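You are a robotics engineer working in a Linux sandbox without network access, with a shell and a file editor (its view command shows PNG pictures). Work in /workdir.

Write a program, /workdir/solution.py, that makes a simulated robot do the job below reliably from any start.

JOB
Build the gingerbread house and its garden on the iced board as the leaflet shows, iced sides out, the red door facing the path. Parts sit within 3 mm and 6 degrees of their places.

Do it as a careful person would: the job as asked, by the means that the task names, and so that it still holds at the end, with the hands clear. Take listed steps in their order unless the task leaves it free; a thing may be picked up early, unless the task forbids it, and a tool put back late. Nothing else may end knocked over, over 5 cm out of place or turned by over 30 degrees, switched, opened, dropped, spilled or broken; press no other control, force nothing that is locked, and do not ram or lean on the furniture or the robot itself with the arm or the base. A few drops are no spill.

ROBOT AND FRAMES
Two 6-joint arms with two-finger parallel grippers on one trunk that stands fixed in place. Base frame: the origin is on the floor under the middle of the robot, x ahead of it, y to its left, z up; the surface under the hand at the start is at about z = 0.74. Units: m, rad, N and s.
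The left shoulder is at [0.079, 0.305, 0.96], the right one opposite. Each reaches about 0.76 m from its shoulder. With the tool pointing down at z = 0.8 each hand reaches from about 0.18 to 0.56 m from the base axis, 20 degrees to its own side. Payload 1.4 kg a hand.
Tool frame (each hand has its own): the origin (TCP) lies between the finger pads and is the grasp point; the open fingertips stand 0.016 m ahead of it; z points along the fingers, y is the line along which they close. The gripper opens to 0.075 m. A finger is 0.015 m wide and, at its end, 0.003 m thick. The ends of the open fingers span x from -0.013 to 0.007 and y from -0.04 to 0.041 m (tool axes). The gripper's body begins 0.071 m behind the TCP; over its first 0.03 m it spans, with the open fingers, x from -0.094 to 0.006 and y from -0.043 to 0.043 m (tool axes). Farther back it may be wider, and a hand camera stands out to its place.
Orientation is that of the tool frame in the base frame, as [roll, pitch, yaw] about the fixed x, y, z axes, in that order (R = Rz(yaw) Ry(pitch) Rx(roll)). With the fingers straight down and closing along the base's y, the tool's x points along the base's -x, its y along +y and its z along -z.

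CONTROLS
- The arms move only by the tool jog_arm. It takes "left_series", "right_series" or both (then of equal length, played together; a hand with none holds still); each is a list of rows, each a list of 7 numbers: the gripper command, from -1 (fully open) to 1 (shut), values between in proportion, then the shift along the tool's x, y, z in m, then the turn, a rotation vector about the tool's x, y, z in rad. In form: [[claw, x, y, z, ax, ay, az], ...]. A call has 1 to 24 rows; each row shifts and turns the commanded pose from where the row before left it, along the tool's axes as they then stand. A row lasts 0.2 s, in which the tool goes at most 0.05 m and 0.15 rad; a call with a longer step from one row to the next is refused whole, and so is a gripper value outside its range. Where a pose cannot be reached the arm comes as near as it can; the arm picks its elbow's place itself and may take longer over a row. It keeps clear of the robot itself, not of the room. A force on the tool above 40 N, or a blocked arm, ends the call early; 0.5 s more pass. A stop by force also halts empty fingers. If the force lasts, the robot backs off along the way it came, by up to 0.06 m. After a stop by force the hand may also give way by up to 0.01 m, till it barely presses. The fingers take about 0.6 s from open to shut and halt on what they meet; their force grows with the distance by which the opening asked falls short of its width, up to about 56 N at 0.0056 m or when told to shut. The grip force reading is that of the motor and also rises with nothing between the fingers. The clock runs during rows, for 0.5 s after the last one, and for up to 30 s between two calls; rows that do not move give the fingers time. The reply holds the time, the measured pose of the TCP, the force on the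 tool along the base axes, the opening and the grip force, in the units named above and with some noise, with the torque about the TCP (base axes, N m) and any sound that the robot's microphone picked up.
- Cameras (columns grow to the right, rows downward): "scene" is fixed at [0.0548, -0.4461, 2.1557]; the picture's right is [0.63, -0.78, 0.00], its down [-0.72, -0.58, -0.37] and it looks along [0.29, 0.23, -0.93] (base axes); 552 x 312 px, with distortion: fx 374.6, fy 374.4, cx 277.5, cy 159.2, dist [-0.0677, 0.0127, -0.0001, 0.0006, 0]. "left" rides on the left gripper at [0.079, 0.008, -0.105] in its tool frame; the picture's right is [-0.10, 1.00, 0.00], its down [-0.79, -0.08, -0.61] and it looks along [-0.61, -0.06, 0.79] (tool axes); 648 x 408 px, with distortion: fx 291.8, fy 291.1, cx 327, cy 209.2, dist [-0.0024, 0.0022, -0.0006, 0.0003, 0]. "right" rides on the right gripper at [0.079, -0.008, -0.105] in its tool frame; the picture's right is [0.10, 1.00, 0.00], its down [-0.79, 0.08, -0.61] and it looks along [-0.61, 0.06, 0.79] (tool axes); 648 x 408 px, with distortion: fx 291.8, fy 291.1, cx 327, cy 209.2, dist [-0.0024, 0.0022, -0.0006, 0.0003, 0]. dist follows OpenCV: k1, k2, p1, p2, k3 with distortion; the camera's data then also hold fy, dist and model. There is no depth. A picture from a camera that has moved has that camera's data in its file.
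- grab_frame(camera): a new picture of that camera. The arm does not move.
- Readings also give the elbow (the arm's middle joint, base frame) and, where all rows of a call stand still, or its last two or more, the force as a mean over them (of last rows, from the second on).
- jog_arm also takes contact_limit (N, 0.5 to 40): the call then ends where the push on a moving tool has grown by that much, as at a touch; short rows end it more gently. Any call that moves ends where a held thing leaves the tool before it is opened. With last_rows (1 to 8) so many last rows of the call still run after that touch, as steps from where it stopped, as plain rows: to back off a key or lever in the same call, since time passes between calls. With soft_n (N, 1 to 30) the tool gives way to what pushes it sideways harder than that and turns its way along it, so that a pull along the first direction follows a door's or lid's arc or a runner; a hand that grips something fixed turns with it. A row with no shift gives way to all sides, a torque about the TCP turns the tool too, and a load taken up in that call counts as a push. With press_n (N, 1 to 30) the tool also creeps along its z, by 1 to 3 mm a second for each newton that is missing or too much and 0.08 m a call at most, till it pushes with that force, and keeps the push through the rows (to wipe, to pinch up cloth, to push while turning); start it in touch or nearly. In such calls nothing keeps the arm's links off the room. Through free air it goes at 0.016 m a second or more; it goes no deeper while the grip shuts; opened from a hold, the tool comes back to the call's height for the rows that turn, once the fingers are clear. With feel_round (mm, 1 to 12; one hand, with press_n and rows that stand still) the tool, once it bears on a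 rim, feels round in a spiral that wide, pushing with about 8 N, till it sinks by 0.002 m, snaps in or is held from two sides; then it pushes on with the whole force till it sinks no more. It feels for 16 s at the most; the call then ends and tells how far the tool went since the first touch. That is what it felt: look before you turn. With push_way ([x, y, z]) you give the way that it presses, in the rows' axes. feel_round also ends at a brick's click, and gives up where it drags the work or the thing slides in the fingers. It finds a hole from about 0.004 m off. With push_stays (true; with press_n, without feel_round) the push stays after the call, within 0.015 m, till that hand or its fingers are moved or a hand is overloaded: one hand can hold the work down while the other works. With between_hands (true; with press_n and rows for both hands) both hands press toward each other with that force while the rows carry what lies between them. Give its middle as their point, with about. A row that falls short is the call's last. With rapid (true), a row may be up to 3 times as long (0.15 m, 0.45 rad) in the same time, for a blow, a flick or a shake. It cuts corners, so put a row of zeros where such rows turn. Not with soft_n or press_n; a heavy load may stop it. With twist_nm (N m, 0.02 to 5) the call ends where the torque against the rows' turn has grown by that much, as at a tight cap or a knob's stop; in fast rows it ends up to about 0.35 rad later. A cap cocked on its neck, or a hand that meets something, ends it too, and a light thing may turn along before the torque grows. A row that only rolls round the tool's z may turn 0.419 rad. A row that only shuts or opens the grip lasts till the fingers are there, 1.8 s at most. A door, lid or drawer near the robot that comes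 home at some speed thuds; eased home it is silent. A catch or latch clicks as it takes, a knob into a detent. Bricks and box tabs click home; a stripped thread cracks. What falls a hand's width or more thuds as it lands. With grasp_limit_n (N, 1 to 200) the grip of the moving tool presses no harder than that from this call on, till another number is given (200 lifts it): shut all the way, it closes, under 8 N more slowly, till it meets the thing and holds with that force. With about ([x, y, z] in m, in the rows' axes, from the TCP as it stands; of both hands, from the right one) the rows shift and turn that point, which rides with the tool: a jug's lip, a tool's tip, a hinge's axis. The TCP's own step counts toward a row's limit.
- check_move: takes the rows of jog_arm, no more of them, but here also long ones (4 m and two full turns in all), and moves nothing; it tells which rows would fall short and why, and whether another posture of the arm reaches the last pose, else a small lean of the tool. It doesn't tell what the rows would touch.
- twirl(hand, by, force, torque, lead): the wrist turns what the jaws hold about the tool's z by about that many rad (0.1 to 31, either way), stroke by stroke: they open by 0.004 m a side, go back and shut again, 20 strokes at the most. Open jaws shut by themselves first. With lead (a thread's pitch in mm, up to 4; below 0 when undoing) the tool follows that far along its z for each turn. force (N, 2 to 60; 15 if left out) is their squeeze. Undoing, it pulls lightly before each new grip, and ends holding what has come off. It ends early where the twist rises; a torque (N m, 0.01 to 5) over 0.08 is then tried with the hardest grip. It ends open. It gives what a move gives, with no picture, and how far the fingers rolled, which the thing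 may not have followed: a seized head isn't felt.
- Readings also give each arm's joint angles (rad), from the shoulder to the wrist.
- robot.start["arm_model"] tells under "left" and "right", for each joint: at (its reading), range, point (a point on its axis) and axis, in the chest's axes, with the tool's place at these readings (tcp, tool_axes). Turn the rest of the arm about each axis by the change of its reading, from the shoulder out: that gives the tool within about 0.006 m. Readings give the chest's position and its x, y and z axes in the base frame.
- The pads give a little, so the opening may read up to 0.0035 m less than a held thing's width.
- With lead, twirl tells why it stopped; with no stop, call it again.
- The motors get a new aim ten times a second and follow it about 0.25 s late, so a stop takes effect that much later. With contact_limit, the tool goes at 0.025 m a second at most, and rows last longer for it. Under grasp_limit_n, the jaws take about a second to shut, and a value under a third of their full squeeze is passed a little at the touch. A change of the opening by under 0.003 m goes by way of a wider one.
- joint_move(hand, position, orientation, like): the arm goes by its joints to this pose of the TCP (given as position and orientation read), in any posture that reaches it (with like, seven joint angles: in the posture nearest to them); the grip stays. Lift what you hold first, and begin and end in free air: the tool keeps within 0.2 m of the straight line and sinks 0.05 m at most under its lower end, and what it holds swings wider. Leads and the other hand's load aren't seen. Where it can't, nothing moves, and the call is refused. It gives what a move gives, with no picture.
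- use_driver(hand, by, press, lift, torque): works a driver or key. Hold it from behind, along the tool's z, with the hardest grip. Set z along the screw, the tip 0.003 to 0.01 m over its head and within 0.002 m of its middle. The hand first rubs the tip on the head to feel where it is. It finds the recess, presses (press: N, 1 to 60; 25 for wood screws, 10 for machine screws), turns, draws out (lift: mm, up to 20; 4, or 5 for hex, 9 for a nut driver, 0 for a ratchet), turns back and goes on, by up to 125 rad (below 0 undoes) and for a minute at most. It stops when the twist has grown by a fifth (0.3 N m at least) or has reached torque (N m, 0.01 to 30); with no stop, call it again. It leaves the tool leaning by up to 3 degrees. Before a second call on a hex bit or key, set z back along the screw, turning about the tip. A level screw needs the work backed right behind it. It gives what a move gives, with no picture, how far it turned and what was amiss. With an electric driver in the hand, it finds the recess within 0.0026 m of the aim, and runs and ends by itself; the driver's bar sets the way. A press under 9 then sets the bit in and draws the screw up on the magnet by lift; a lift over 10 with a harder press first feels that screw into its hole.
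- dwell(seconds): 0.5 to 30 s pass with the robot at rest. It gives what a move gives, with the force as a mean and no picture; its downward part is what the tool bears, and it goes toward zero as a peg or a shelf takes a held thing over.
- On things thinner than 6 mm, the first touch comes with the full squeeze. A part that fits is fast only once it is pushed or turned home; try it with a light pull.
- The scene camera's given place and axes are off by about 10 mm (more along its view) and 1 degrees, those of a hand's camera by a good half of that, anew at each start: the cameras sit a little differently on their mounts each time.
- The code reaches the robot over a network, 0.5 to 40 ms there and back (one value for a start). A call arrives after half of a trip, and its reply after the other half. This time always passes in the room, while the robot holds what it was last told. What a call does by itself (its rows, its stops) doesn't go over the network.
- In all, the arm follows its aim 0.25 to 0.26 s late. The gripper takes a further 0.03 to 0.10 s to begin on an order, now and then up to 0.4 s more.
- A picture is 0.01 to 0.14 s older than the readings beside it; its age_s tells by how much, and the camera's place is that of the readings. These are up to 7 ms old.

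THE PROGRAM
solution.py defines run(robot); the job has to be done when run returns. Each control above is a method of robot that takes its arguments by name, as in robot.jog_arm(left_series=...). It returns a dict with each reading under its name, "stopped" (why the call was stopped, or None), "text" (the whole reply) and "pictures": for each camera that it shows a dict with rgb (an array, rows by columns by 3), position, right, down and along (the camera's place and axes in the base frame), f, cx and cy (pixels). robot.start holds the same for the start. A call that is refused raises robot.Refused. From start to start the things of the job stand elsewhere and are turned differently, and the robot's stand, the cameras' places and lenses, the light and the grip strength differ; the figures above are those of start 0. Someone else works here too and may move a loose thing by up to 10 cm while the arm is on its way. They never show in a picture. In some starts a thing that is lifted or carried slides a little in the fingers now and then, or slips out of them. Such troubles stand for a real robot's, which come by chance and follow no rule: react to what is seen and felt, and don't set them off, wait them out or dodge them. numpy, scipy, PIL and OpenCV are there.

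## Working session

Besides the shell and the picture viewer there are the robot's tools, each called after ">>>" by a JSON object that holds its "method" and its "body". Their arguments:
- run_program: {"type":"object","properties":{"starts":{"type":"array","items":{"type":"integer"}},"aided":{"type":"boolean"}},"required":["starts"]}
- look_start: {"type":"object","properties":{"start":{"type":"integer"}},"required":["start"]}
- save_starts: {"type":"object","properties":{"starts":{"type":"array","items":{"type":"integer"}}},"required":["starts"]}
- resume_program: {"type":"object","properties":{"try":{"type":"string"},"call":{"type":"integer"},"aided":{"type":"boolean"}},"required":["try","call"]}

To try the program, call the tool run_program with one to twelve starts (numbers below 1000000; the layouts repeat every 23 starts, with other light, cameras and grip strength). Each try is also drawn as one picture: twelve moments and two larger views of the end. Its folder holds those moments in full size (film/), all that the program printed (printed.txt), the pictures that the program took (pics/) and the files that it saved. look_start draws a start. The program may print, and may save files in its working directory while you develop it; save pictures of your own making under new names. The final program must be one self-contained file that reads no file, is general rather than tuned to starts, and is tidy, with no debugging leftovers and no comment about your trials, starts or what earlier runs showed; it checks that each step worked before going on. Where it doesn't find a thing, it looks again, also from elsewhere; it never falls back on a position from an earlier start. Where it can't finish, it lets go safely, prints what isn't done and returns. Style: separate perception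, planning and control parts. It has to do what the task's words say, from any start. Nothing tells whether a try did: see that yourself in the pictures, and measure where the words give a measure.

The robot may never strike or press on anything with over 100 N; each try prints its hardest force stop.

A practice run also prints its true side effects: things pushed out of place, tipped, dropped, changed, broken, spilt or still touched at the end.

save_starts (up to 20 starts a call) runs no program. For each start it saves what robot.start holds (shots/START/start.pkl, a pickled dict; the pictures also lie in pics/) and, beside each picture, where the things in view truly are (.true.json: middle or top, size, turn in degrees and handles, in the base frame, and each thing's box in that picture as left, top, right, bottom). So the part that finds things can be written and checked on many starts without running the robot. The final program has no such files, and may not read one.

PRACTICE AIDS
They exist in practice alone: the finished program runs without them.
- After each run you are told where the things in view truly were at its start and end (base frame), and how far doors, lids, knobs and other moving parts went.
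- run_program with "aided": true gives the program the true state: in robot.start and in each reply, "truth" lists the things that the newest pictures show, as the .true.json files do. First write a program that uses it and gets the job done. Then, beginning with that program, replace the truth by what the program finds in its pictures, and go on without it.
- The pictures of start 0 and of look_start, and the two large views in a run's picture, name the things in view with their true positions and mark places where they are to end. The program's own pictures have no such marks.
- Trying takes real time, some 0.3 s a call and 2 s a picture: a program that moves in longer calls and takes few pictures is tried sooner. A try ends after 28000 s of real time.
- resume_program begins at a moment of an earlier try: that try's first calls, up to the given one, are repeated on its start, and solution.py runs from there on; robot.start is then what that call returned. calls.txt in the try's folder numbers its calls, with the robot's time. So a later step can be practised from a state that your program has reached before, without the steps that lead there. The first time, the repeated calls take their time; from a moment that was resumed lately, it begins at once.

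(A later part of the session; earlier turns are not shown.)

```bash
cd /workdir; cat runs/008_start2/printed.txt | head -50; ls runs/008_start2/pics | head -50; cat runs/008_start2/calls.txt | cut -c1-200 | head -30
```

```text
   fit0 R 0s: board 304/1.00 | board 2.4/4
   fit1 R 0s: panel rack 72/0.21, door gable 67/0.97, window gable 63/0.97, roof 59/0.59, roof 59/0.37, wall 42/0.76, wall 41/0.98 | scene camera 1.7/8, panel rack 11.3/57
   fit2 R 0s: garden rack 105/0.97, tall tree 19/1.00, small tree 16/0.88, fence 19/0.74, fence 19/0.68, cane 13/0.77, cane 14/0.93, stick 27/0.48 | scene camera 2.6/5, garden rack 8.1/5
   fit3 R 0s: leaflet 113/0.64 | leaflet 22.2/71
   fit4 N 0l: left finger 152/0.93, left finger 139/0.74 | left camera 5.7/11
   fit5 N 0r: right finger 161/0.78, right finger 136/0.97 | right camera 6.6/7
   fit6 R 2r: board 701/0.96 | right hand 7.1/66, board 6.9/5
   fit7 R 4r: garden rack 347/0.26, tall tree 119/1.00, small tree 106/0.65, fence 95/0.76, fence 138/0.96, cane 94/0.95, cane 94/1.00, stick 164/0.80 | right hand 3.9/12, garden rack 4.3/4
   fit8 R 7l: board 565/0.95 | left hand 5.8/78, board 2.0/6
   fit9 R 9l: panel rack 182/0.26, door gable 516/0.89, window gable 324/0.93, roof 665/0.93, roof 419/0.90, wall 160/0.68, wall 202/0.80 | left hand 3.6/10, panel rack 2.2/3
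== call 10 t=29 real=30 surveyed
board [ 510.19 -100.36  765.1 ] -89.95171995756837
panel rack [479.13 254.18 757.93] -78.44160989757874
garden rack [ 482.2  -435.85  758.04] -97.47445749505354
0.829832689054703 ['l(w7 at -19,69 z[0.7, 0.0, -0.7] y[0.0, 1.0, 0.0] c0.6)']
   fit10 N 12l: panel rack 165/0.38, door gable 222/0.87, window gable 41/0.93, roof 242/0.99, roof 58/0.93, wall 172/0.97 | left hand 4.4/19, panel rack 1.6/1
   glide13 l by [-2.5  2.1  3.8] left [-2.1 -0.1 -3.3] rot 15 | dq [ -3 -15   9   5  10  -7] miss [-3  8  2  5 -3  1]
   glide14 l by [2.1 0.1 3.3] left [ 0.2  0.5 -2.1] rot 3 | dq [ 2 -7 -2 -4  2 -1] miss [ 3  8 -6  2  0 -6]
   glide15 l by [  6.  -31.8 -29.7] left [-1.4  0.1 -3.7] rot 11 | dq [  69  -18  151 -203  -11   99] miss [1 9 0 1 6 0]
   fit11 F 16l: panel rack 206/0.57, door gable 253/0.79, window gable 34/0.91, roof 233/0.96, roof 40/0.90, wall 193/0.95 | left hand 1.4/4
   glide17 l by [ 2.3 -0.1  4.5] left [-0.7 -0.5 -0.5] rot 9 | dq [ 1 -7 -6  3 -3 -2] miss [ -2   7  -8  14  -3 -10]
   glide18 l by [0.7 0.5 0.5] left [-0.4 -0.5 -2.2] rot 6 | dq [  1  -7   8 -13   3  10] miss [-2  5  2 -4 -4  0]
   glide19 l by [0.4 0.5 2.2] left [ 0.2 -0.2 -0.6] rot 5 | dq [ 1 -5 -2  3  4  0] miss [-1  6 -8  8 -3 -2]
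  grasp offset [ 0.29  0.2   0.6   2.93 -3.57 -2.06]
  !! call 20 heard: crash
  closed 0.0053 29.4
  closed 0.0053 29.8
   glide22 l by [ 0.  0. 25.] left [-1.  -0.4 -4.7] rot 13 | dq [  0 -30 -47  77   0   0] miss [-1 14 -4  5  0  0]
  lifted 0.0053 29.4
   fit12 N 23l: door gable 287/0.54 | door gable 0.8/5
  grasp offset [-0.01  0.18 -0.21  3.59 -3.71 -0.22]
== call 23 t=47 real=50 picked
viewpoint 0.6213510036468506
== call 26 t=59 real=63 hover
   fit13 N 27l 28r: board 1672/0.81, door gable 780/0.07 | right hand 3.0/3, board 1.5/1
  piece off [-2.   -0.89 -4.22 -9.5   7.3   7.33]
   glide29 l by [ 0.4 -1.5  4.1] left [ 0.6 -0.1 -1.5] rot 4 | dq [ 1 -6 -1 -1 -4 -6] miss [ -1   2   6 -10  -1   0]
   glide30 l by [-0.6  0.1  1.5] left [-0.1  0.6 -0.7] rot 4 | dq [ 1 -1 -6 10  2  0] miss [-1  3 -3  7 -1 -1]
   glide31 l by [ 0.1 -0.6  0.7] left [ 0.   0.7 -2.7] rot 2 | dq [ 1 -3  4 -5  1  1] miss [-1  3  4 -5  0 -1]
   glide32 l by [-0.  -0.7  2.7] left [0.6 0.4 1.4] rot 4 | dq [ 1 -3 -5  4  0  1] miss [ -1   4 -15  16   1  -1]
   fit14 F 33l 34r: board 1659/0.79, door gable 773/0.07 | left hand 0.9/7, right hand 2.4/3, board 1.3/1
  piece off [-0.17  1.8   1.54  1.32  2.61  2.24]
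   glide35 l by [-1.7  0.  -1.6] left [ 0.8 -0.5  1. ] rot 4 | dq [  1  -7  20 -14  -3   0] miss [-1  3 -8  2 -1 -1]
   glide36 l by [-0.8  0.5 -1. ] left [1.5 0.2 0.8] rot 5 | dq [ 1 -3  8 -3  3  1] miss [-1  3 -9  4  2 -1]
   glide37 l by [-1.5 -0.2 -0.8] left [-0.7 -0.4 -1.2] rot 8 | dq [ 1 -3  9 -4 -4  1] miss [-2  2  2 -3 -6 -1]
   glide38 l by [0.7 0.4 1.2] left [ 1.   1.  -1.9] rot 7 | dq [ 1 -2 -2  3  8  1] miss [ 0  2  2 -3  4  2]
   fit15 F 39l 40r: board 1674/0.81, door gable 765/0.08 | left hand 0.7/6, right hand 2.5/2, board 1.6/0
  piece off [-1.09  2.08 -1.61  3.19  4.91  6.6 ]
   glide41 l by [-1.7 -0.8  1.5] left [-0.4  0.6 -1.7] rot 4 | dq [ 1 -4  2  3 -8 -3] miss [-1  3  0  3  0 -4]
   glide42 l by [ 0.4 -0.6  1.7] left [ 1.6 -0.  -2.2] rot 6 | dq [ 1 -3  0 -2  2  4] miss [  0   3   5 -15   2   2]
000_left.json
000_left.png
000_right.json
000_right.png
000_scene.json
000_scene.png
003_right.json
003_right.png
005_right.json
005_right.png
009_left.json
009_left.png
012_left.json
012_left.png
016_left.json
016_left.png
020_left.json
020_left.png
029_left.json
029_left.png
035_left.json
035_left.png
036_right.json
036_right.png
042_left.json
042_left.png
043_right.json
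043_right.png
049_left.json
049_left.png
050_right.json
050_right.png
056_left.json
056_left.png
057_right.json
057_right.png
1 12.3 s jog_arm
2 12.4 s grab_frame
3 15.3 s jog_arm
4 15.3 s grab_frame
5 18.4 s jog_arm
6 22.2 s jog_arm
7 22.2 s grab_frame
8 25.9 s jog_arm
9 26.0 s grab_frame
10 29.1 s jog_arm
11 34.2 s jog_arm
12 34.2 s grab_frame
13 35.5 s jog_arm
14 36.7 s jog_arm
15 38.4 s jog_arm
16 38.5 s grab_frame
17 39.8 s jog_arm
18 40.9 s jog_arm
19 42.1 s jog_arm
20 44.1 s jog_arm
21 45.3 s jog_arm
22 47.2 s jog_arm
23 47.3 s grab_frame
24 53.0 s jog_arm
25 53.7 s jog_arm
26 59.3 s jog_arm
27 59.3 s grab_frame
28 59.4 s grab_frame
29 61.0 s jog_arm
30 62.1 s jog_arm
```

View /workdir/runs/008_start2/film.png

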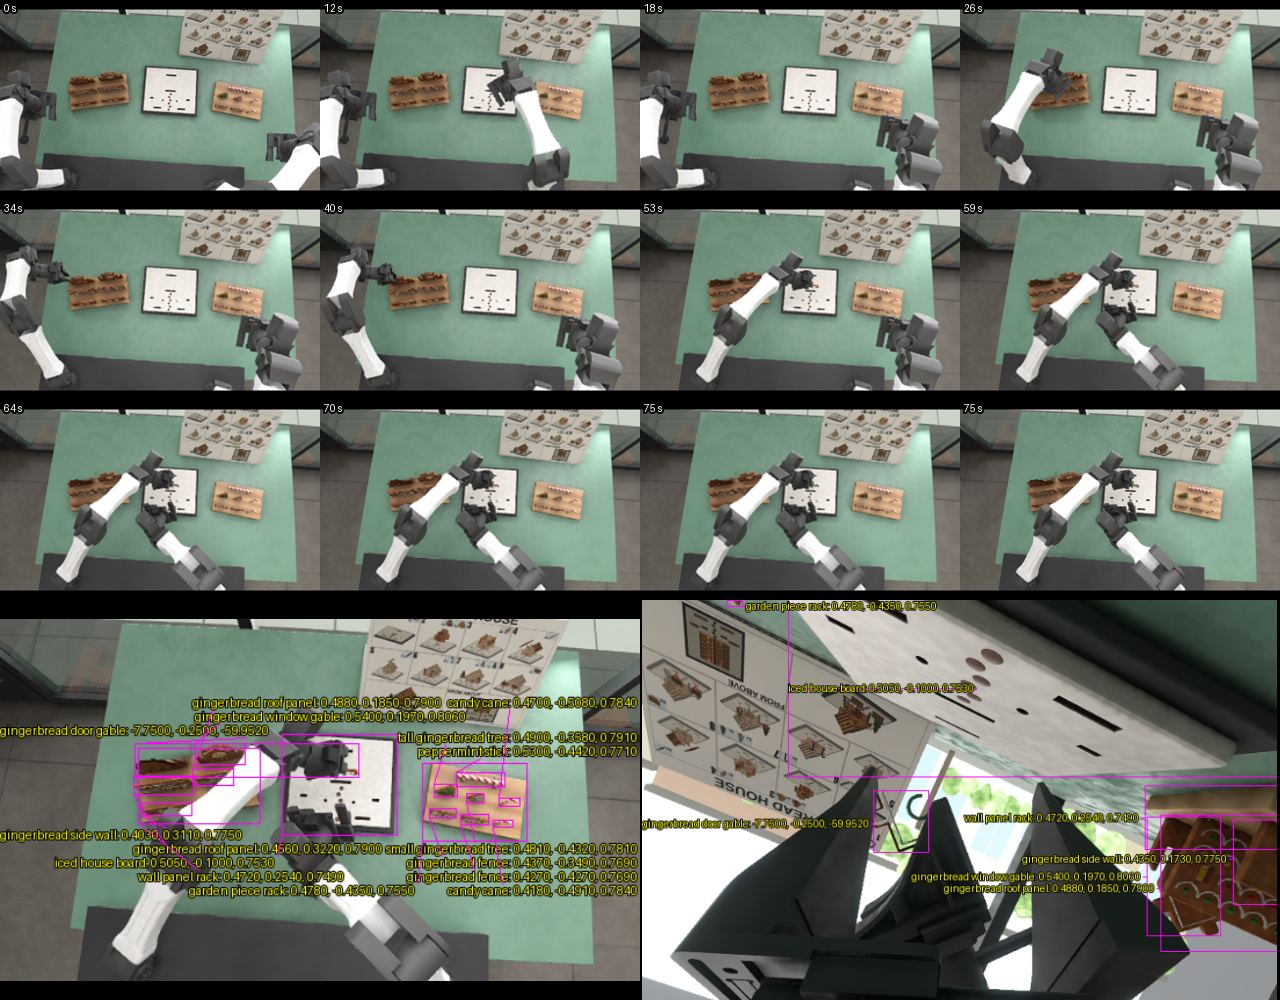

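```bash
cd /workdir; cat > solution.py <<'E'
def run(robot):
    for f in (5,7,9,11,13,15,17,19,21,23,25,27,29):
        r=robot.jog_arm(left_series=[[1,0,0,0,0,0,0]]*3,grasp_limit_n=f)
        print(f,r['time'],r['left_grip_width'],r['left_finger_force'],r['left_force'],r['left_position'],[l for l in r['text'].split('\n') if 'heard' in l])
        if 'heard' in r['text']: print(r['text']);break
    robot.grab_frame(camera='left')
E
```

```text
(no output)
```

>>> {"method": "resume_program", "body": {"try": "008_start2", "call": 19, "aided": true}}

```text
start 2: the program ran to its end; ended at 45 s after 2 calls; force stops 0; side effects: gb front broken; bit~0/0 is still touched; bit~0/3 is still touched; bit~0/6 is still touched; picture: runs/009_start2/film.png
truly, at the start (base frame, m): gingerbread door gable middle [0.514, 0.335, 0.806], turned -79.0 degrees; gingerbread window gable middle [0.542, 0.195, 0.806], turned -79.0 degrees; gingerbread side wall middle [0.408, 0.313, 0.775], turned -79.0 degrees; gingerbread side wall middle [0.436, 0.174, 0.775], turned -79.0 degrees; gingerbread roof panel middle [0.461, 0.324, 0.79], turned -79.0 degrees; gingerbread roof panel middle [0.489, 0.185, 0.79], turned -79.0 degrees; peppermint stick middle [0.53, -0.442, 0.771], turned -8.0 degrees; tall gingerbread tree middle [0.49, -0.358, 0.791], turned -98.0 degrees; small gingerbread tree middle [0.481, -0.432, 0.781], turned -98.0 degrees; gingerbread fence middle [0.437, -0.349, 0.769], turned -98.0 degrees; gingerbread fence middle [0.427, -0.427, 0.769], turned -98.0 degrees; candy cane middle [0.418, -0.491, 0.784], turned -98.0 degrees; candy cane middle [0.47, -0.508, 0.784], turned -98.0 degrees; wall panel rack middle [0.475, 0.254,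 0.749], turned -79.0 degrees; garden piece rack middle [0.478, -0.435, 0.755], turned -98.0 degrees
truly, at the end (base frame, m): gingerbread door gable middle [-7.75, -0.25, -59.952], turned -79.0 degrees; gingerbread window gable middle [0.542, 0.195, 0.806], turned -79.0 degrees; gingerbread side wall middle [0.408, 0.313, 0.775], turned -79.0 degrees; gingerbread side wall middle [0.436, 0.174, 0.775], turned -78.0 degrees; gingerbread roof panel middle [0.461, 0.324, 0.79], turned -79.0 degrees; gingerbread roof panel middle [0.489, 0.185, 0.79], turned -79.0 degrees; peppermint stick middle [0.53, -0.442, 0.771], turned -8.0 degrees; tall gingerbread tree middle [0.49, -0.358, 0.791], turned -98.0 degrees; small gingerbread tree middle [0.481, -0.432, 0.781], turned -98.0 degrees; gingerbread fence middle [0.437, -0.349, 0.769], turned -98.0 degrees; gingerbread fence middle [0.427, -0.427, 0.769], turned -98.0 degrees; candy cane middle [0.418, -0.491, 0.784], turned -98.0 degrees; candy cane middle [0.47, -0.508, 0.784], turned -98.0 degrees; wall panel rack middle [0.475, 0.254, 0.749], turned -79.0 degrees; garden piece rack middle [0.478, -0.435, 0.755], turned -98.0 degrees
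5 44.5 0.0058 8.9 [0.5, 0.2, 0.2] [0.5136, 0.3544, 0.8267] ['heard: crash']
time: 44.5
left_position: [0.5136, 0.3544, 0.8267]
left_orientation: [3.105, 0.794, 1.693]
left_force: [0.5, 0.2, 0.2]
left_mean force: [0.44, 0.31, -0.21]
left_wrist_torque: [-0.02, -0.04, 0.01]
left_grip_width: 0.0058
left_finger_force: 8.9
left_joint angles: [-0.311, 0.908, 0.0, 1.204, 1.168, 0.787, -1.801]
left_elbow: [0.2776, 0.3713, 1.1226]
right_position: [0.2727, -0.3655, 1.1248]
right_orientation: [-3.012, 0.478, -3.112]
right_force: [-0.3, -0.5, 0.6]
right_mean force: [0.37, -0.3, 0.53]
right_wrist_torque: [-0.01, 0.02, 0.02]
right_grip_width: 0.0748
right_finger_force: 0.0
right_joint angles: [-0.253, -0.309, 0.0, 1.508, 1.449, 1.567, -0.25]
right_elbow: [-0.0019, -0.2848, 1.2121]
left joints allow a turn about the tool's z of: [0.175, -4.014]
chest position: [0.0001, -0.0002, 0.96]
chest axes: [[1.0, 0.0, 0.0], [0.0, 1.0, 0.0], [0.0, 0.0, 1.0]]
heard: crash
```

```bash
cd /workdir; ls runs/009_start2/pics runs/009_start2/film; cat tmp/mont.py; python3 -c "
import cv2,glob,numpy as np
a=cv2.imread('runs/008_start2/pics/020_left.png')[::-1,::-1];b=cv2.imread(sorted(glob.glob('runs/009_start2/pics/*left.png'))[-1])[::-1,::-1]
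c=cv2.imread('runs/008_start2/pics/016_left.png')[::-1,::-1];d=cv2.imread('runs/008_start2/pics/029_left.png')[::-1,::-1]
I=np.vstack([np.hstack([c,a]),np.hstack([b,d])]);cv2.imwrite('tmp/a.png',cv2.resize(I,None,fx=1.4,fy=1.4,interpolation=cv2.INTER_CUBIC))"
```

```text
runs/009_start2/film:
00_0s.png
01_12s.png
02_12s.png
03_18s.png
04_18s.png
05_26s.png
06_26s.png
07_34s.png
08_34s.png
09_40s.png
10_40s.png
11_45s.png

runs/009_start2/pics:
027_left.json
027_left.png
import sys,cv2,numpy as np
def mont(files,cols,out,scale=1,labels=None,rot=False):
    ims=[cv2.imread(f) if isinstance(f,str) else f for f in files]
    if rot: ims=[np.ascontiguousarray(i[::-1,::-1]) for i in ims]
    ims=[cv2.resize(i,None,fx=scale,fy=scale,interpolation=cv2.INTER_CUBIC if scale>1 else cv2.INTER_AREA) for i in ims]
    h=max(i.shape[0] for i in ims);w=max(i.shape[1] for i in ims)
    rows=(len(ims)+cols-1)//cols
    M=np.zeros((rows*h,cols*w,3),np.uint8)
    for k,i in enumerate(ims):
        r,c=divmod(k,cols);M[r*h:r*h+i.shape[0],c*w:c*w+i.shape[1]]=i
        if labels: cv2.putText(M,str(labels[k]),(c*w+4,r*h+16),0,0.55,(0,255,255),2)
    cv2.imwrite(out,M)
if __name__=='__main__':
    mont(sys.argv[4:],int(sys.argv[2]),sys.argv[1],float(sys.argv[3]),[f.split('/')[-1][:-4] for f in sys.argv[4:]])
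```

View /workdir/tmp/a.png

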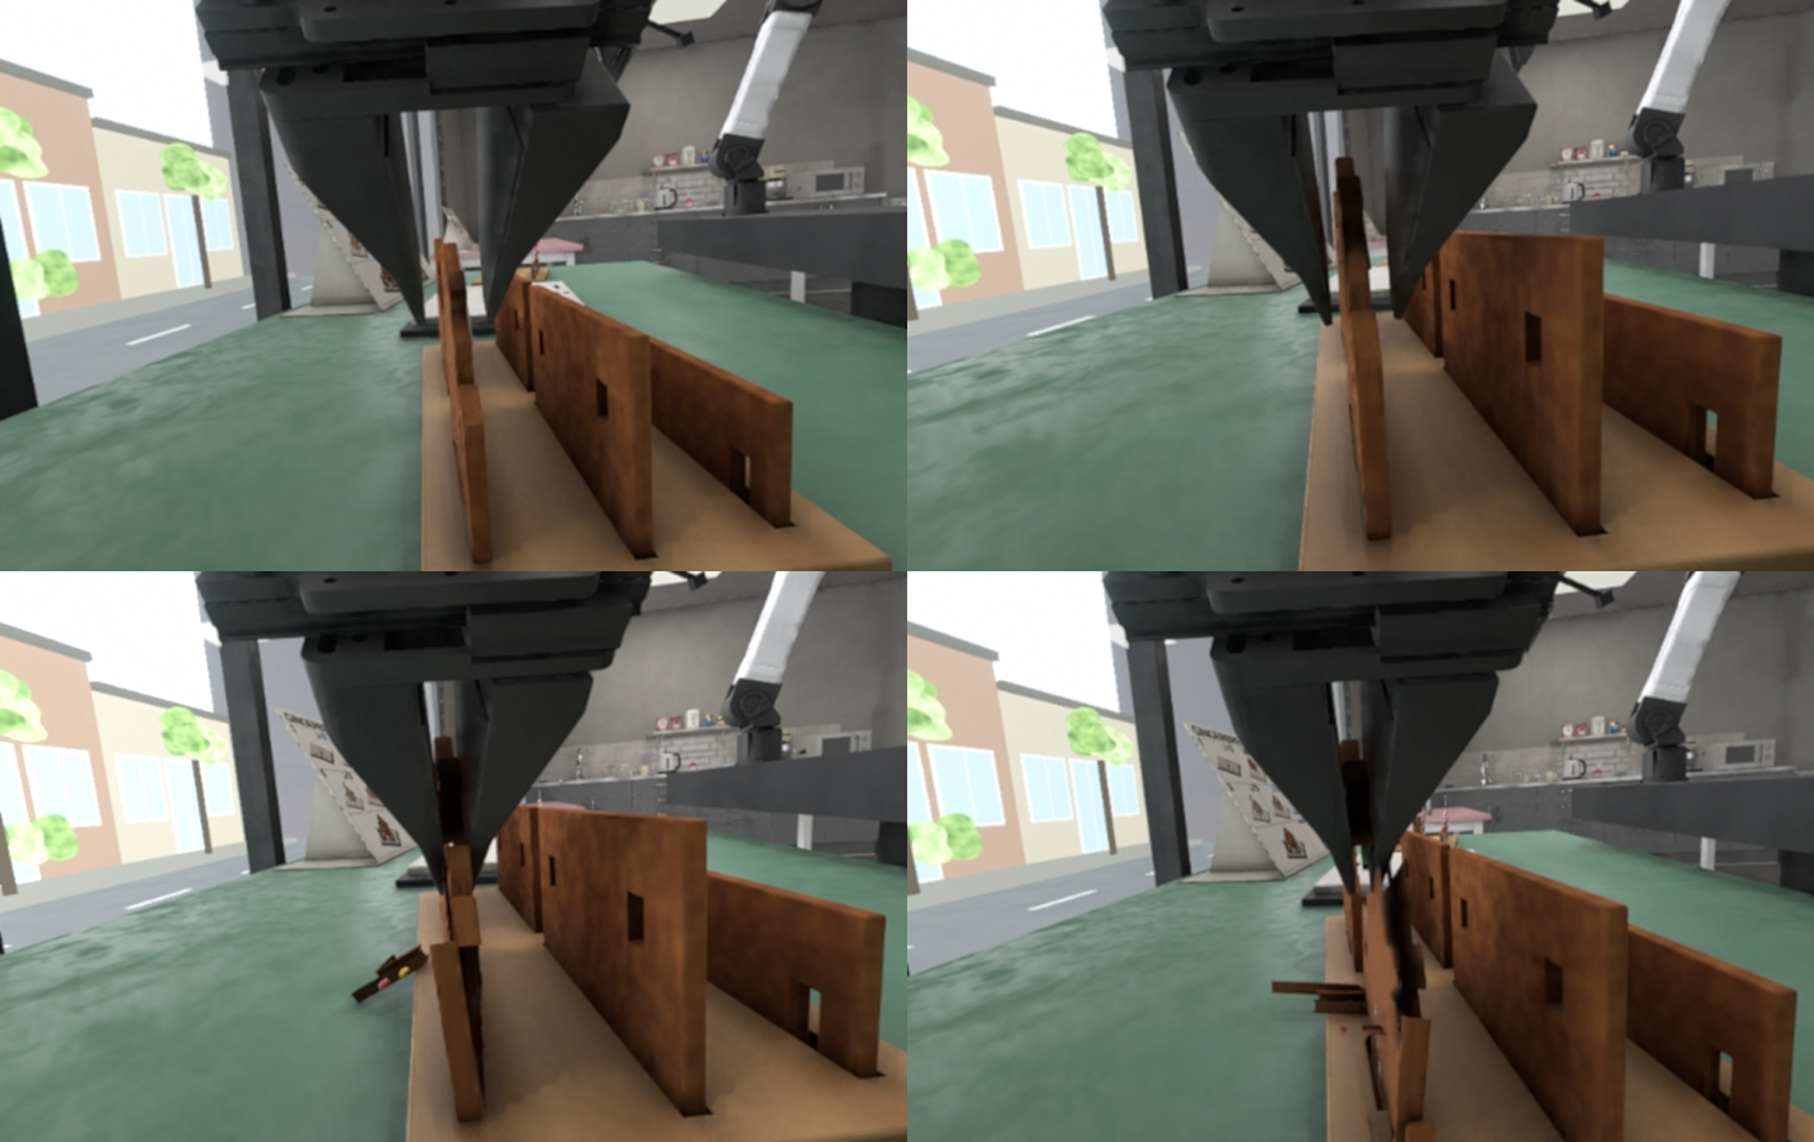

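```bash
cd /workdir; cat > solution.py <<'E'
def run(robot):
    for w in (11,7.5,7,6.6,6.3,6.0,5.7,5.4,5.1,4.8,4.5,4.2,3.9,3.6,3.3,3.0,2.5,2):
        r=robot.jog_arm(left_series=[[1-2*w/75,0,0,0,0,0,0]]*3)
        print(w,r['time'],r['left_grip_width'],r['left_finger_force'],r['left_force'],r['left_position'],[l for l in r['text'].split('\n') if 'heard' in l])
        if 'heard' in r['text']: break
E
```

```text
(no output)
```

>>> {"method": "resume_program", "body": {"try": "008_start2", "call": 19}}

```text
start 2: the program ran to its end; ended at 52 s after 4 calls; force stops 0; side effects: gb front broken; picture: runs/010_start2/film.png
truly, at the start (base frame, m): gingerbread door gable middle [0.514, 0.335, 0.806], turned -79.0 degrees; gingerbread window gable middle [0.542, 0.195, 0.806], turned -79.0 degrees; gingerbread side wall middle [0.408, 0.313, 0.775], turned -79.0 degrees; gingerbread side wall middle [0.436, 0.174, 0.775], turned -79.0 degrees; gingerbread roof panel middle [0.461, 0.324, 0.79], turned -79.0 degrees; gingerbread roof panel middle [0.489, 0.185, 0.79], turned -79.0 degrees; peppermint stick middle [0.53, -0.442, 0.771], turned -8.0 degrees; tall gingerbread tree middle [0.49, -0.358, 0.791], turned -98.0 degrees; small gingerbread tree middle [0.481, -0.432, 0.781], turned -98.0 degrees; gingerbread fence middle [0.437, -0.349, 0.769], turned -98.0 degrees; gingerbread fence middle [0.427, -0.427, 0.769], turned -98.0 degrees; candy cane middle [0.418, -0.491, 0.784], turned -98.0 degrees; candy cane middle [0.47, -0.508, 0.784], turned -98.0 degrees; wall panel rack middle [0.475, 0.254, 0.749], turned -79.0 degrees; garden piece rack middle [0.478, -0.435, 0.755], turned -98.0 degrees
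truly, at the end (base frame, m): gingerbread door gable middle [-7.75, -0.25, -59.952], turned -79.0 degrees; gingerbread window gable middle [0.542, 0.196, 0.806], turned -78.0 degrees; gingerbread side wall middle [0.408, 0.313, 0.775], turned -78.0 degrees; gingerbread side wall middle [0.436, 0.174, 0.775], turned -78.0 degrees; gingerbread roof panel middle [0.461, 0.324, 0.79], turned -79.0 degrees; gingerbread roof panel middle [0.489, 0.185, 0.79], turned -78.0 degrees; peppermint stick middle [0.53, -0.442, 0.771], turned -8.0 degrees; tall gingerbread tree middle [0.49, -0.358, 0.791], turned -98.0 degrees; small gingerbread tree middle [0.481, -0.432, 0.781], turned -98.0 degrees; gingerbread fence middle [0.437, -0.349, 0.769], turned -98.0 degrees; gingerbread fence middle [0.427, -0.427, 0.769], turned -98.0 degrees; candy cane middle [0.418, -0.491, 0.784], turned -98.0 degrees; candy cane middle [0.47, -0.508, 0.784], turned -98.0 degrees; wall panel rack middle [0.475, 0.254, 0.749], turned -78.0 degrees; garden piece rack middle [0.478, -0.435, 0.755], turned -98.0 degrees
11 43.4 0.0111 0.0 [-0.9, -0.6, -0.4] [0.5134, 0.3542, 0.8266] []
7.5 44.5 0.0072 0.2 [0.5, 0.5, -0.8] [0.5135, 0.3543, 0.8268] []
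7 50.4 0.0072 0.3 [1.5, 0.6, 0.4] [0.5136, 0.3542, 0.827] []
6.6 51.8 0.0069 0.8 [1.2, 0.8, 0.6] [0.5137, 0.3543, 0.8272] ['heard: crash']
```

```bash
cd /workdir; cat > solution.py <<'E'
def run(robot):
    def show(tag,r):
        print(tag,r['time'],r['left_grip_width'],r['left_finger_force'],r['left_force'],r['left_position'],[l for l in r['text'].split('\n') if 'heard' in l])
        return 'heard' in r['text']
    show('11',robot.jog_arm(left_series=[[1-2*11/75,0,0,0,0,0,0]]*2))
    for f in (1,2,3,4,5,6,7,8,10,12,14,17,20,25,30):
        if show(f,robot.jog_arm(left_series=[[1,0,0,0,0,0,0]]*3,grasp_limit_n=f)): break
        if f==2:
            r=robot.grab_frame(camera='left');print(r.get('truth'))
E
```

```text
(no output)
```

>>> {"method": "resume_program", "body": {"try": "008_start2", "call": 19, "aided": true}}

```text
start 2: the program ran to its end; ended at 51 s after 8 calls; force stops 0; side effects: gb front broken; bit~0/0 is still touched; bit~0/3 is still touched; bit~0/6 is still touched; picture: runs/011_start2/film.png
truly, at the start (base frame, m): gingerbread door gable middle [0.514, 0.335, 0.806], turned -79.0 degrees; gingerbread window gable middle [0.542, 0.195, 0.806], turned -79.0 degrees; gingerbread side wall middle [0.408, 0.313, 0.775], turned -79.0 degrees; gingerbread side wall middle [0.436, 0.174, 0.775], turned -79.0 degrees; gingerbread roof panel middle [0.461, 0.324, 0.79], turned -79.0 degrees; gingerbread roof panel middle [0.489, 0.185, 0.79], turned -79.0 degrees; peppermint stick middle [0.53, -0.442, 0.771], turned -8.0 degrees; tall gingerbread tree middle [0.49, -0.358, 0.791], turned -98.0 degrees; small gingerbread tree middle [0.481, -0.432, 0.781], turned -98.0 degrees; gingerbread fence middle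 [0.437, -0.349, 0.769], turned -98.0 degrees; gingerbread fence middle [0.427, -0.427, 0.769], turned -98.0 degrees; candy cane middle [0.418, -0.491, 0.784], turned -98.0 degrees; candy cane middle [0.47, -0.508, 0.784], turned -98.0 degrees; wall panel rack middle [0.475, 0.254, 0.749], turned -79.0 degrees; garden piece rack middle [0.478, -0.435, 0.755], turned -98.0 degrees
truly, at the end (base frame, m): gingerbread door gable middle [-7.75, -0.25, -59.952], turned -79.0 degrees; gingerbread window gable middle [0.542, 0.195, 0.806], turned -79.0 degrees; gingerbread side wall middle [0.408, 0.313, 0.775], turned -79.0 degrees; gingerbread side wall middle [0.436, 0.174, 0.775], turned -78.0 degrees; gingerbread roof panel middle [0.461, 0.324, 0.79], turned -79.0 degrees; gingerbread roof panel middle [0.489, 0.185, 0.79], turned -79.0 degrees; peppermint stick middle [0.53, -0.442, 0.771], turned -8.0 degrees; tall gingerbread tree middle [0.49, -0.358, 0.791], turned -98.0 degrees; small gingerbread tree middle [0.481, -0.432, 0.781], turned -98.0 degrees; gingerbread fence middle [0.437, -0.349, 0.769], turned -98.0 degrees; gingerbread fence middle [0.427, -0.427, 0.769], turned -98.0 degrees; candy cane middle [0.418, -0.491, 0.784], turned -98.0 degrees; candy cane middle [0.47, -0.508, 0.784], turned -98.0 degrees; wall panel rack middle [0.475, 0.254, 0.749], turned -79.0 degrees; garden piece rack middle [0.478, -0.435, 0.755], turned -98.0 degrees
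', 'centre': [0.515, 0.335, 0.807], 'size': [0.116, 0.007, 0.119], 'yaw': -79.0, 'tilt': 0, 'foot_top_z': [0.747, 0.866]}, {'name': 'gingerbread window gable', 'centre': [0.542, 0.195, 0.806], 'size': [0.116, 0.007, 0.119], 'yaw': -79.0, 'tilt': 0, 'foot_top_z': [0.747, 0.866]}, {'name': 'gingerbread side wall', 'centre': [0.408, 0.313, 0.775], 'size': [0.112, 0.007, 0.058], 'yaw': -79.0, 'tilt': 0, 'foot_top_z': [0.746, 0.804]}, {'name': 'gingerbread side wall', 'centre': [0.436, 0.174, 0.775], 'size': [0.112, 0.007, 0.058], 'yaw': -79.0, 'tilt': 0, 'foot_top_z': [0.746, 0.804]}, {'name': 'gingerbread roof panel', 'centre': [0.461, 0.324, 0.79], 'size': [0.124, 0.007, 0.088], 'yaw': -79.0, 'tilt': 0, 'foot_top_z': [0.746, 0.834]}, {'name': 'gingerbread roof panel', 'centre': [0.489, 0.185, 0.79], 'size': [0.124, 0.007, 0.088], 'yaw': -79.0, 'tilt': 0, 'foot_top_z': [0.746, 0.834]}, {'name': 'peppermint stick', 'centre': [0.53, -0.442, 0.771], 'size': [0.011, 0.011, 0.12], 'yaw': -8.0, 'tilt': 90, 'foot_top_z': [0.766, 0.777]}, {'name': 'tall gingerbread tree', 'centre': [0.49, -0.358, 0.791], 'size': [0.052, 0.007, 0.089], 'yaw': -98.0, 'tilt': 0, 'foot_top_z': [0.747, 0.836]}, {'name': 'small gingerbread tree', 'centre': [0.481, -0.432, 0.781], 'size': [0.042, 0.007, 0.069], 'yaw': -98.0, 'tilt': 0, 'foot_top_z': [0.747, 0.816]}, {'name': 'gingerbread fence', 'centre': [0.437, -0.349, 0.769], 'size': [0.06, 0.007, 0.044], 'yaw': -98.0, 'tilt': 0, 'foot_top_z': [0.747, 0.791]}, {'name': 'gingerbread fence', 'centre': [0.427, -0.427, 0.769], 'size': [0.06, 0.007, 0.044], 'yaw': -98.0, 'tilt': 0, 'foot_top_z': [0.747, 0.791]}, {'name': 'candy cane', 'centre': [0.418, -0.491, 0.784], 'size': [0.03, 0.008, 0.077], 'yaw': -98.0, 'tilt': 2, 'foot_top_z': [0.745, 0.824]}, {'name':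 'candy cane', 'centre': [0.47, -0.508, 0.784], 'size': [0.03, 0.008, 0.077], 'yaw': -98.0, 'tilt': 2, 'foot_top_z': [0.745, 0.824]}, {'name': 'wall panel rack', 'centre': [0.475, 0.254, 0.749], 'size': [0.29, 0.15, 0.018], 'yaw': -79.0, 'tilt': 0, 'foot_top_z': [0.74, 0.758]}, {'name': 'garden piece rack', 'centre': [0.478, -0.435, 0.755], 'size': [0.24, 0.15, 0.031], 'yaw': -98.0, 'tilt': 0, 'foot_top_z': [0.74, 0.771]}]
3 46.8 0.0071 2.9 [0.4, -0.2, -0.2] [0.5136, 0.3546, 0.8268] []
4 48.0 0.0071 2.9 [1.4, -0.5, -0.2] [0.5137, 0.3545, 0.8266] []
5 49.1 0.0071 2.9 [0.6, -0.2, 0.1] [0.5137, 0.3545, 0.8267] []
6 50.7 0.0058 8.3 [1.2, 1.0, -0.4] [0.5137, 0.3542, 0.8267] ['heard: crash']
```

```bash
cd /workdir; cut -c1-200 runs/011_start2/printed.txt; cat runs/011_start2/calls.txt | tail -10; grep -o "'name': 'gingerbread door gable[^}]*" runs/011_start2/printed.txt
```

```text
11 43.1 0.0111 0.0 [-0.9, -0.6, -0.4] [0.5133, 0.3542, 0.8266] []
1 44.5 0.0071 3.4 [-0.1, 0.5, -0.4] [0.5135, 0.3545, 0.8267] []
2 45.6 0.0071 3.4 [0.1, -0.3, 0.3] [0.5135, 0.3545, 0.8268] []
[{'name': 'gingerbread door gable', 'centre': [0.515, 0.335, 0.807], 'size': [0.116, 0.007, 0.119], 'yaw': -79.0, 'tilt': 0, 'foot_top_z': [0.747, 0.866]}, {'name': 'gingerbread window gable', 'centre
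3 46.8 0.0071 2.9 [0.4, -0.2, -0.2] [0.5136, 0.3546, 0.8268] []
4 48.0 0.0071 2.9 [1.4, -0.5, -0.2] [0.5137, 0.3545, 0.8266] []
5 49.1 0.0071 2.9 [0.6, -0.2, 0.1] [0.5137, 0.3545, 0.8267] []
6 50.7 0.0058 8.3 [1.2, 1.0, -0.4] [0.5137, 0.3542, 0.8267] ['heard: crash']
18 40.9 s jog_arm
19 42.0 s jog_arm
20 43.1 s jog_arm
21 44.5 s jog_arm
22 45.6 s jog_arm
23 45.7 s grab_frame
24 46.8 s jog_arm
25 48.0 s jog_arm
26 49.1 s jog_arm
27 50.7 s jog_arm
'name': 'gingerbread door gable', 'centre': [0.515, 0.335, 0.807], 'size': [0.116, 0.007, 0.119], 'yaw': -79.0, 'tilt': 0, 'foot_top_z': [0.747, 0.866]
```

```bash
cd /workdir; cat > solution.py <<'E'
import numpy as np
def run(robot):
    def show(tag,r):
        print(tag,r['time'],r['left_grip_width'],r['left_finger_force'],r['left_force'],r['left_position'],[l for l in r['text'].split('\n') if 'heard' in l])
        return 'heard' in r['text']
    show('11',robot.jog_arm(left_series=[[1-2*11/75,0,0,0,0,0,0]]*2))
    w=11
    for n in (9,8,7.6,7.3,7.1,6.9,6.7,6.5,6.3,6.1,5.9,5.6,5.3,5,4.6,4.2,3.8,3.4,3):
        rows=[[1-2*x/75,0,0,0.0002*(-1)**k,0,0,0] for k,x in enumerate(np.linspace(w,n,5)[1:])];w=n
        if show(n,robot.jog_arm(left_series=rows)): break
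E
```

```text
(no output)
```

>>> {"method": "resume_program", "body": {"try": "008_start2", "call": 19}}

```text
start 2: the program ran to its end; ended at 60 s after 13 calls; force stops 0; side effects: gb front broken; picture: runs/012_start2/film.png
truly, at the start (base frame, m): gingerbread door gable middle [0.514, 0.335, 0.806], turned -79.0 degrees; gingerbread window gable middle [0.542, 0.195, 0.806], turned -79.0 degrees; gingerbread side wall middle [0.408, 0.313, 0.775], turned -79.0 degrees; gingerbread side wall middle [0.436, 0.174, 0.775], turned -79.0 degrees; gingerbread roof panel middle [0.461, 0.324, 0.79], turned -79.0 degrees; gingerbread roof panel middle [0.489, 0.185, 0.79], turned -79.0 degrees; peppermint stick middle [0.53, -0.442, 0.771], turned -8.0 degrees; tall gingerbread tree middle [0.49, -0.358, 0.791], turned -98.0 degrees; small gingerbread tree middle [0.481, -0.432, 0.781], turned -98.0 degrees; gingerbread fence middle [0.437, -0.349, 0.769], turned -98.0 degrees; gingerbread fence middle [0.427, -0.427, 0.769], turned -98.0 degrees; candy cane middle [0.418, -0.491, 0.784], turned -98.0 degrees; candy cane middle [0.47, -0.508, 0.784], turned -98.0 degrees; wall panel rack middle [0.475, 0.254, 0.749], turned -79.0 degrees; garden piece rack middle [0.478, -0.435, 0.755], turned -98.0 degrees
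truly, at the end (base frame, m): gingerbread door gable middle [-7.75, -0.25, -59.952], turned -79.0 degrees; gingerbread window gable middle [0.542, 0.195, 0.806], turned -79.0 degrees; gingerbread side wall middle [0.408, 0.313, 0.775], turned -79.0 degrees; gingerbread side wall middle [0.436, 0.174, 0.775], turned -79.0 degrees; gingerbread roof panel middle [0.461, 0.324, 0.79], turned -79.0 degrees; gingerbread roof panel middle [0.489, 0.185, 0.79], turned -79.0 degrees; peppermint stick middle [0.53, -0.442, 0.771], turned -8.0 degrees; tall gingerbread tree middle [0.49, -0.358, 0.791], turned -98.0 degrees; small gingerbread tree middle [0.481, -0.432, 0.781], turned -98.0 degrees; gingerbread fence middle [0.437, -0.349, 0.769], turned -98.0 degrees; gingerbread fence middle [0.427, -0.427, 0.769], turned -98.0 degrees; candy cane middle [0.418, -0.491, 0.784], turned -98.0 degrees; candy cane middle [0.47, -0.508, 0.784], turned -98.0 degrees; wall panel rack middle [0.475, 0.254, 0.749], turned -79.0 degrees; garden piece rack middle [0.478, -0.435, 0.755], turned -98.0 degrees
11 43.1 0.0111 0.0 [-0.9, -0.6, -0.4] [0.5133, 0.3542, 0.8266] []
9 44.7 0.0093 0.1 [0.7, 0.5, -0.6] [0.5136, 0.3544, 0.8267] []
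8 46.0 0.0093 0.1 [1.5, 0.4, -0.4] [0.5136, 0.3544, 0.8268] []
7.6 47.4 0.0093 0.0 [-1.2, 0.3, 0.4] [0.5133, 0.3545, 0.8268] []
7.3 48.7 0.0093 0.2 [0.8, 0.0, -0.5] [0.5137, 0.3543, 0.8268] []
7.1 50.0 0.0078 0.1 [1.2, 1.7, -1.2] [0.5141, 0.3546, 0.827] []
6.9 51.4 0.0078 0.1 [1.3, -0.1, 0.5] [0.5141, 0.3544, 0.827] []
6.7 52.7 0.0078 0.0 [2.0, 1.0, -0.7] [0.5139, 0.3542, 0.8274] []
6.5 54.1 0.0078 0.1 [1.8, 0.6, -1.2] [0.5139, 0.3542, 0.8275] []
6.3 55.4 0.0078 0.1 [0.6, 0.1, 0.6] [0.5136, 0.3544, 0.8275] []
6.1 56.7 0.0078 0.0 [1.0, 0.6, -0.7] [0.5138, 0.3542, 0.8275] []
5.9 58.3 0.0068 7.1 [0.7, -0.4, -0.1] [0.5134, 0.3542, 0.8275] []
5.6 59.8 0.0194 0.0 [0.9, 0.7, 0.0] [0.514, 0.3548, 0.8277] ['heard: crash']
```

```bash
cd /workdir; cat > solution.py <<'E'
import numpy as np
def run(robot):
    def show(tag,r):
        print(tag,r['time'],r['left_grip_width'],r['left_finger_force'],r['left_force'],r['left_position'],[l for l in r['text'].split('\n') if 'heard' in l])
        return 'heard' in r['text']
    for f in (1,2,2.5,3,3.5,4,4.5,5,5.5,6,6.5,7,7.5):
      for w in (11,12.3,13.7,16,20.7):
        t=robot.jog_arm(left_series=[[1-2*w/75,0,0,0,0,0,0]]*1)['time']
        r=robot.jog_arm(left_series=[[1,0,0,0,0,0,0]]*1,grasp_limit_n=f)
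        if show((f,w,round(r['time']-t,1)),r): return
E
```

```text
(no output)
```

>>> {"method": "resume_program", "body": {"try": "008_start2", "call": 19}}

```text
start 2: the program ran to its end; ended at 46 s after 4 calls; force stops 0; side effects: gb front broken; bit~0/0 is still touched; bit~0/6 is still touched; picture: runs/013_start2/film.png
truly, at the start (base frame, m): gingerbread door gable middle [0.514, 0.335, 0.806], turned -79.0 degrees; gingerbread window gable middle [0.542, 0.195, 0.806], turned -79.0 degrees; gingerbread side wall middle [0.408, 0.313, 0.775], turned -79.0 degrees; gingerbread side wall middle [0.436, 0.174, 0.775], turned -79.0 degrees; gingerbread roof panel middle [0.461, 0.324, 0.79], turned -79.0 degrees; gingerbread roof panel middle [0.489, 0.185, 0.79], turned -79.0 degrees; peppermint stick middle [0.53, -0.442, 0.771], turned -8.0 degrees; tall gingerbread tree middle [0.49, -0.358, 0.791], turned -98.0 degrees; small gingerbread tree middle [0.481, -0.432, 0.781], turned -98.0 degrees; gingerbread fence middle [0.437, -0.349, 0.769], turned -98.0 degrees; gingerbread fence middle [0.427, -0.427, 0.769], turned -98.0 degrees; candy cane middle [0.418, -0.491, 0.784], turned -98.0 degrees; candy cane middle [0.47, -0.508, 0.784], turned -98.0 degrees; wall panel rack middle [0.475, 0.254, 0.749], turned -79.0 degrees; garden piece rack middle [0.478, -0.435, 0.755], turned -98.0 degrees
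truly, at the end (base frame, m): gingerbread door gable middle [-7.75, -0.25, -59.952], turned -79.0 degrees; gingerbread window gable middle [0.542, 0.195, 0.806], turned -79.0 degrees; gingerbread side wall middle [0.408, 0.313, 0.775], turned -79.0 degrees; gingerbread side wall middle [0.436, 0.174, 0.775], turned -78.0 degrees; gingerbread roof panel middle [0.461, 0.324, 0.79], turned -79.0 degrees; gingerbread roof panel middle [0.489, 0.185, 0.79], turned -78.0 degrees; peppermint stick middle [0.53, -0.442, 0.771], turned -8.0 degrees; tall gingerbread tree middle [0.49, -0.358, 0.791], turned -98.0 degrees; small gingerbread tree middle [0.481, -0.432, 0.781], turned -98.0 degrees; gingerbread fence middle [0.437, -0.349, 0.769], turned -98.0 degrees; gingerbread fence middle [0.427, -0.427, 0.769], turned -98.0 degrees; candy cane middle [0.418, -0.491, 0.784], turned -98.0 degrees; candy cane middle [0.47, -0.508, 0.784], turned -98.0 degrees; wall panel rack middle [0.475, 0.254, 0.749], turned -78.0 degrees; garden piece rack middle [0.478, -0.435, 0.755], turned -98.0 degrees
(1, 11, 0.9) 43.9 0.0071 3.4 [-0.1, 0.5, -0.4] [0.5135, 0.3545, 0.8267] []
(1, 12.3, 1.7) 46.5 0.0059 5.2 [-0.2, 0.5, 0.0] [0.5129, 0.3542, 0.8267] ['heard: crash']
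```

```bash
cd /workdir; cat > solution.py <<'E'
import numpy as np
def run(robot):
    T=[robot.start['time']];sg=[1]
    def go(ws,wig=0.0,**k):
        rows=[]
        for w in ws: sg[0]*=-1;rows.append([1-2*w/75,0,0,wig*sg[0],0,0,0])
        r=robot.jog_arm(right_series=rows,**k);dt=r['time']-T[0];T[0]=r['time']
        return '%.1f/%.1fN/%.1fs'%(r['right_grip_width']*1e3,r['right_finger_force'],dt)
    def rest():
        r=robot.dwell(seconds=0.5);T[0]=r['time'];return '%.1f/%.1fN'%(r['right_grip_width']*1e3,r['right_finger_force'])
    for wig in (0.0002,0.0,0.002):
        for d in (0.5,1,1.3,1.6,2,2.5,3,4):
            print('wig',wig,'d',d,go([20]),go([11]),'->',go([11-d],wig),rest())
    print(go([20]))
    for w in np.arange(19.75,5,-0.25): print(w,go([w],0.0002),end=' | ')
    print()
    for f in (1,3,7,8,15,200):
        print('limit',f,go([40],grasp_limit_n=f),go([20]),go([10]),go([7]),go([0]),go([10]))
E
```

```text
(no output)
```

>>> {"method": "resume_program", "body": {"try": "008_start2", "call": 19}}

```text
start 2: the program ran to its end; ended at 228 s after 192 calls; force stops 0; side effects: none; picture: runs/014_start2/film.png
truly, at the start (base frame, m): gingerbread door gable middle [0.514, 0.335, 0.806], turned -79.0 degrees; gingerbread window gable middle [0.542, 0.195, 0.806], turned -79.0 degrees; gingerbread side wall middle [0.408, 0.313, 0.775], turned -79.0 degrees; gingerbread side wall middle [0.436, 0.174, 0.775], turned -79.0 degrees; gingerbread roof panel middle [0.461, 0.324, 0.79], turned -79.0 degrees; gingerbread roof panel middle [0.489, 0.185, 0.79], turned -79.0 degrees; peppermint stick middle [0.53, -0.442, 0.771], turned -8.0 degrees; tall gingerbread tree middle [0.49, -0.358, 0.791], turned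 -98.0 degrees; small gingerbread tree middle [0.481, -0.432, 0.781], turned -98.0 degrees; gingerbread fence middle [0.437, -0.349, 0.769], turned -98.0 degrees; gingerbread fence middle [0.427, -0.427, 0.769], turned -98.0 degrees; candy cane middle [0.418, -0.491, 0.784], turned -98.0 degrees; candy cane middle [0.47, -0.508, 0.784], turned -98.0 degrees; wall panel rack middle [0.475, 0.254, 0.749], turned -79.0 degrees; garden piece rack middle [0.478, -0.435, 0.755], turned -98.0 degrees
truly, at the end (base frame, m): gingerbread door gable middle [0.514, 0.335, 0.806], turned -79.0 degrees; gingerbread window gable middle [0.542, 0.195, 0.806], turned -79.0 degrees; gingerbread side wall middle [0.408, 0.313, 0.775], turned -79.0 degrees; gingerbread side wall middle [0.436, 0.174, 0.775], turned -79.0 degrees; gingerbread roof panel middle [0.461, 0.324, 0.79], turned -79.0 degrees; gingerbread roof panel middle [0.489, 0.185, 0.79], turned -79.0 degrees; peppermint stick middle [0.53, -0.442, 0.771], turned -8.0 degrees; tall gingerbread tree middle [0.49, -0.358, 0.791], turned -98.0 degrees; small gingerbread tree middle [0.481, -0.432, 0.781], turned -98.0 degrees; gingerbread fence middle [0.437, -0.349, 0.769], turned -98.0 degrees; gingerbread fence middle [0.427, -0.427, 0.769], turned -98.0 degrees; candy cane middle [0.418, -0.491, 0.784], turned -98.0 degrees; candy cane middle [0.47, -0.508, 0.784], turned -98.0 degrees; wall panel rack middle [0.475, 0.254, 0.749], turned -79.0 degrees; garden piece rack middle [0.478, -0.435, 0.755], turned -98.0 degrees
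N/0.9s 10.5/0.1N/1.0s -> 7.2/0.1N/1.2s 7.2/0.1N
wig 0.002 d 0.5 20.4/0.0N/0.7s 11.4/0.0N/0.9s -> 11.4/0.0N/0.8s 11.4/0.1N
wig 0.002 d 1 20.4/0.2N/1.0s 11.4/0.1N/0.7s -> 9.4/0.0N/1.2s 9.4/0.1N
wig 0.002 d 1.3 20.2/0.1N/0.7s 11.6/0.0N/1.0s -> 8.9/0.1N/1.2s 8.9/0.0N
wig 0.002 d 1.6 19.6/0.0N/1.0s 10.7/0.0N/0.7s -> 8.9/0.1N/1.3s 8.9/0.0N
wig 0.002 d 2 20.1/0.1N/0.9s 11.0/0.1N/1.0s -> 9.0/0.0N/1.2s 9.0/0.1N
wig 0.002 d 2.5 19.9/0.0N/1.0s 10.9/0.1N/0.9s -> 8.0/0.0N/1.3s 8.0/0.0N
wig 0.002 d 3 20.1/0.1N/0.9s 10.9/0.0N/1.0s -> 7.9/0.1N/1.2s 7.9/0.2N
wig 0.002 d 4 19.7/0.1N/1.0s 11.0/0.1N/0.9s -> 7.4/0.0N/1.3s 7.4/0.0N
20.3/0.0N/0.9s
19.75 20.3/0.1N/0.8s | 19.5 19.4/0.0N/1.2s | 19.25 19.4/0.1N/0.8s | 19.0 19.4/0.1N/0.7s | 18.75 19.4/0.0N/0.8s | 18.5 18.2/0.0N/1.2s | 18.25 18.2/0.1N/0.7s | 18.0 18.2/0.0N/0.8s | 17.75 18.2/0.1N/0.7s | 17.5 17.3/0.1N/1.3s | 17.25 17.3/0.0N/0.7s | 17.0 17.3/0.0N/0.7s | 16.75 17.3/0.0N/0.8s | 16.5 17.3/0.0N/0.7s | 16.25 17.3/0.0N/0.8s | 16.0 16.0/0.0N/1.2s | 15.75 16.0/0.1N/0.8s | 15.5 16.0/0.0N/0.7s | 15.25 16.0/0.1N/0.7s | 15.0 16.0/0.1N/0.8s | 14.75 16.0/0.1N/0.7s | 14.5 14.9/0.1N/1.3s | 14.25 14.9/0.1N/0.7s | 14.0 14.9/0.1N/0.7s | 13.75 14.9/0.1N/0.8s | 13.5 13.3/0.1N/1.2s | 13.25 13.3/0.1N/0.8s | 13.0 13.3/0.0N/0.7s | 12.75 13.3/0.1N/0.7s | 12.5 13.3/0.1N/0.8s | 12.25 13.3/0.0N/0.7s | 12.0 11.8/0.2N/1.3s | 11.75 11.8/0.0N/0.7s | 11.5 11.8/0.0N/0.7s | 11.25 11.8/0.0N/0.8s | 11.0 11.8/0.1N/0.7s | 10.75 11.8/0.0N/0.8s | 10.5 10.4/0.1N/1.2s | 10.25 10.4/0.0N/0.7s | 10.0 10.4/0.0N/0.8s | 9.75 10.4/0.0N/0.7s | 9.5 10.4/0.1N/0.8s | 9.25 10.4/0.1N/0.7s | 9.0 8.6/0.0N/1.3s | 8.75 8.6/0.1N/0.7s | 8.5 8.6/0.1N/0.7s | 8.25 8.6/0.1N/0.8s | 8.0 8.6/0.0N/0.7s | 7.75 8.6/0.0N/0.7s | 7.5 8.6/0.0N/0.8s | 7.25 8.6/0.0N/0.7s | 7.0 8.6/0.0N/0.8s | 6.75 8.6/0.0N/0.7s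 | 6.5 5.6/0.0N/1.2s | 6.25 5.6/0.1N/0.8s | 6.0 5.6/0.1N/0.7s | 5.75 5.6/0.0N/0.8s | 5.5 5.6/0.1N/0.7s | 5.25 5.6/0.0N/0.8s | 
limit 1 39.7/0.0N/0.9s 17.7/0.0N/1.7s 9.0/0.1N/1.5s 6.3/0.1N/1.3s 0.0/5.8N/0.7s 10.1/0.1N/1.4s
limit 3 40.2/0.0N/0.9s 20.8/0.1N/1.7s 8.2/0.1N/1.4s 7.8/0.1N/0.9s 0.0/0.1N/1.0s 9.9/0.1N/0.9s
limit 7 39.9/0.1N/0.9s 20.6/0.2N/1.8s 10.8/0.1N/1.1s 6.7/0.1N/1.3s 0.0/4.8N/0.9s 9.9/0.1N/0.9s
limit 8 40.0/0.1N/1.0s 19.5/0.0N/1.7s 9.1/0.1N/1.1s 7.6/0.0N/1.3s 0.2/0.0N/0.9s 10.0/0.1N/0.8s
limit 15 39.9/0.0N/0.9s 21.9/0.1N/2.1s 10.3/0.1N/1.2s 6.5/0.1N/1.2s 0.2/5.1N/1.0s 9.8/0.0N/0.9s
limit 200 40.1/0.0N/1.0s 19.9/0.0N/0.9s 9.9/0.0N/0.9s 6.0/0.2N/1.2s 0.0/43.9N/0.7s 10.2/0.0N/1.0s
```

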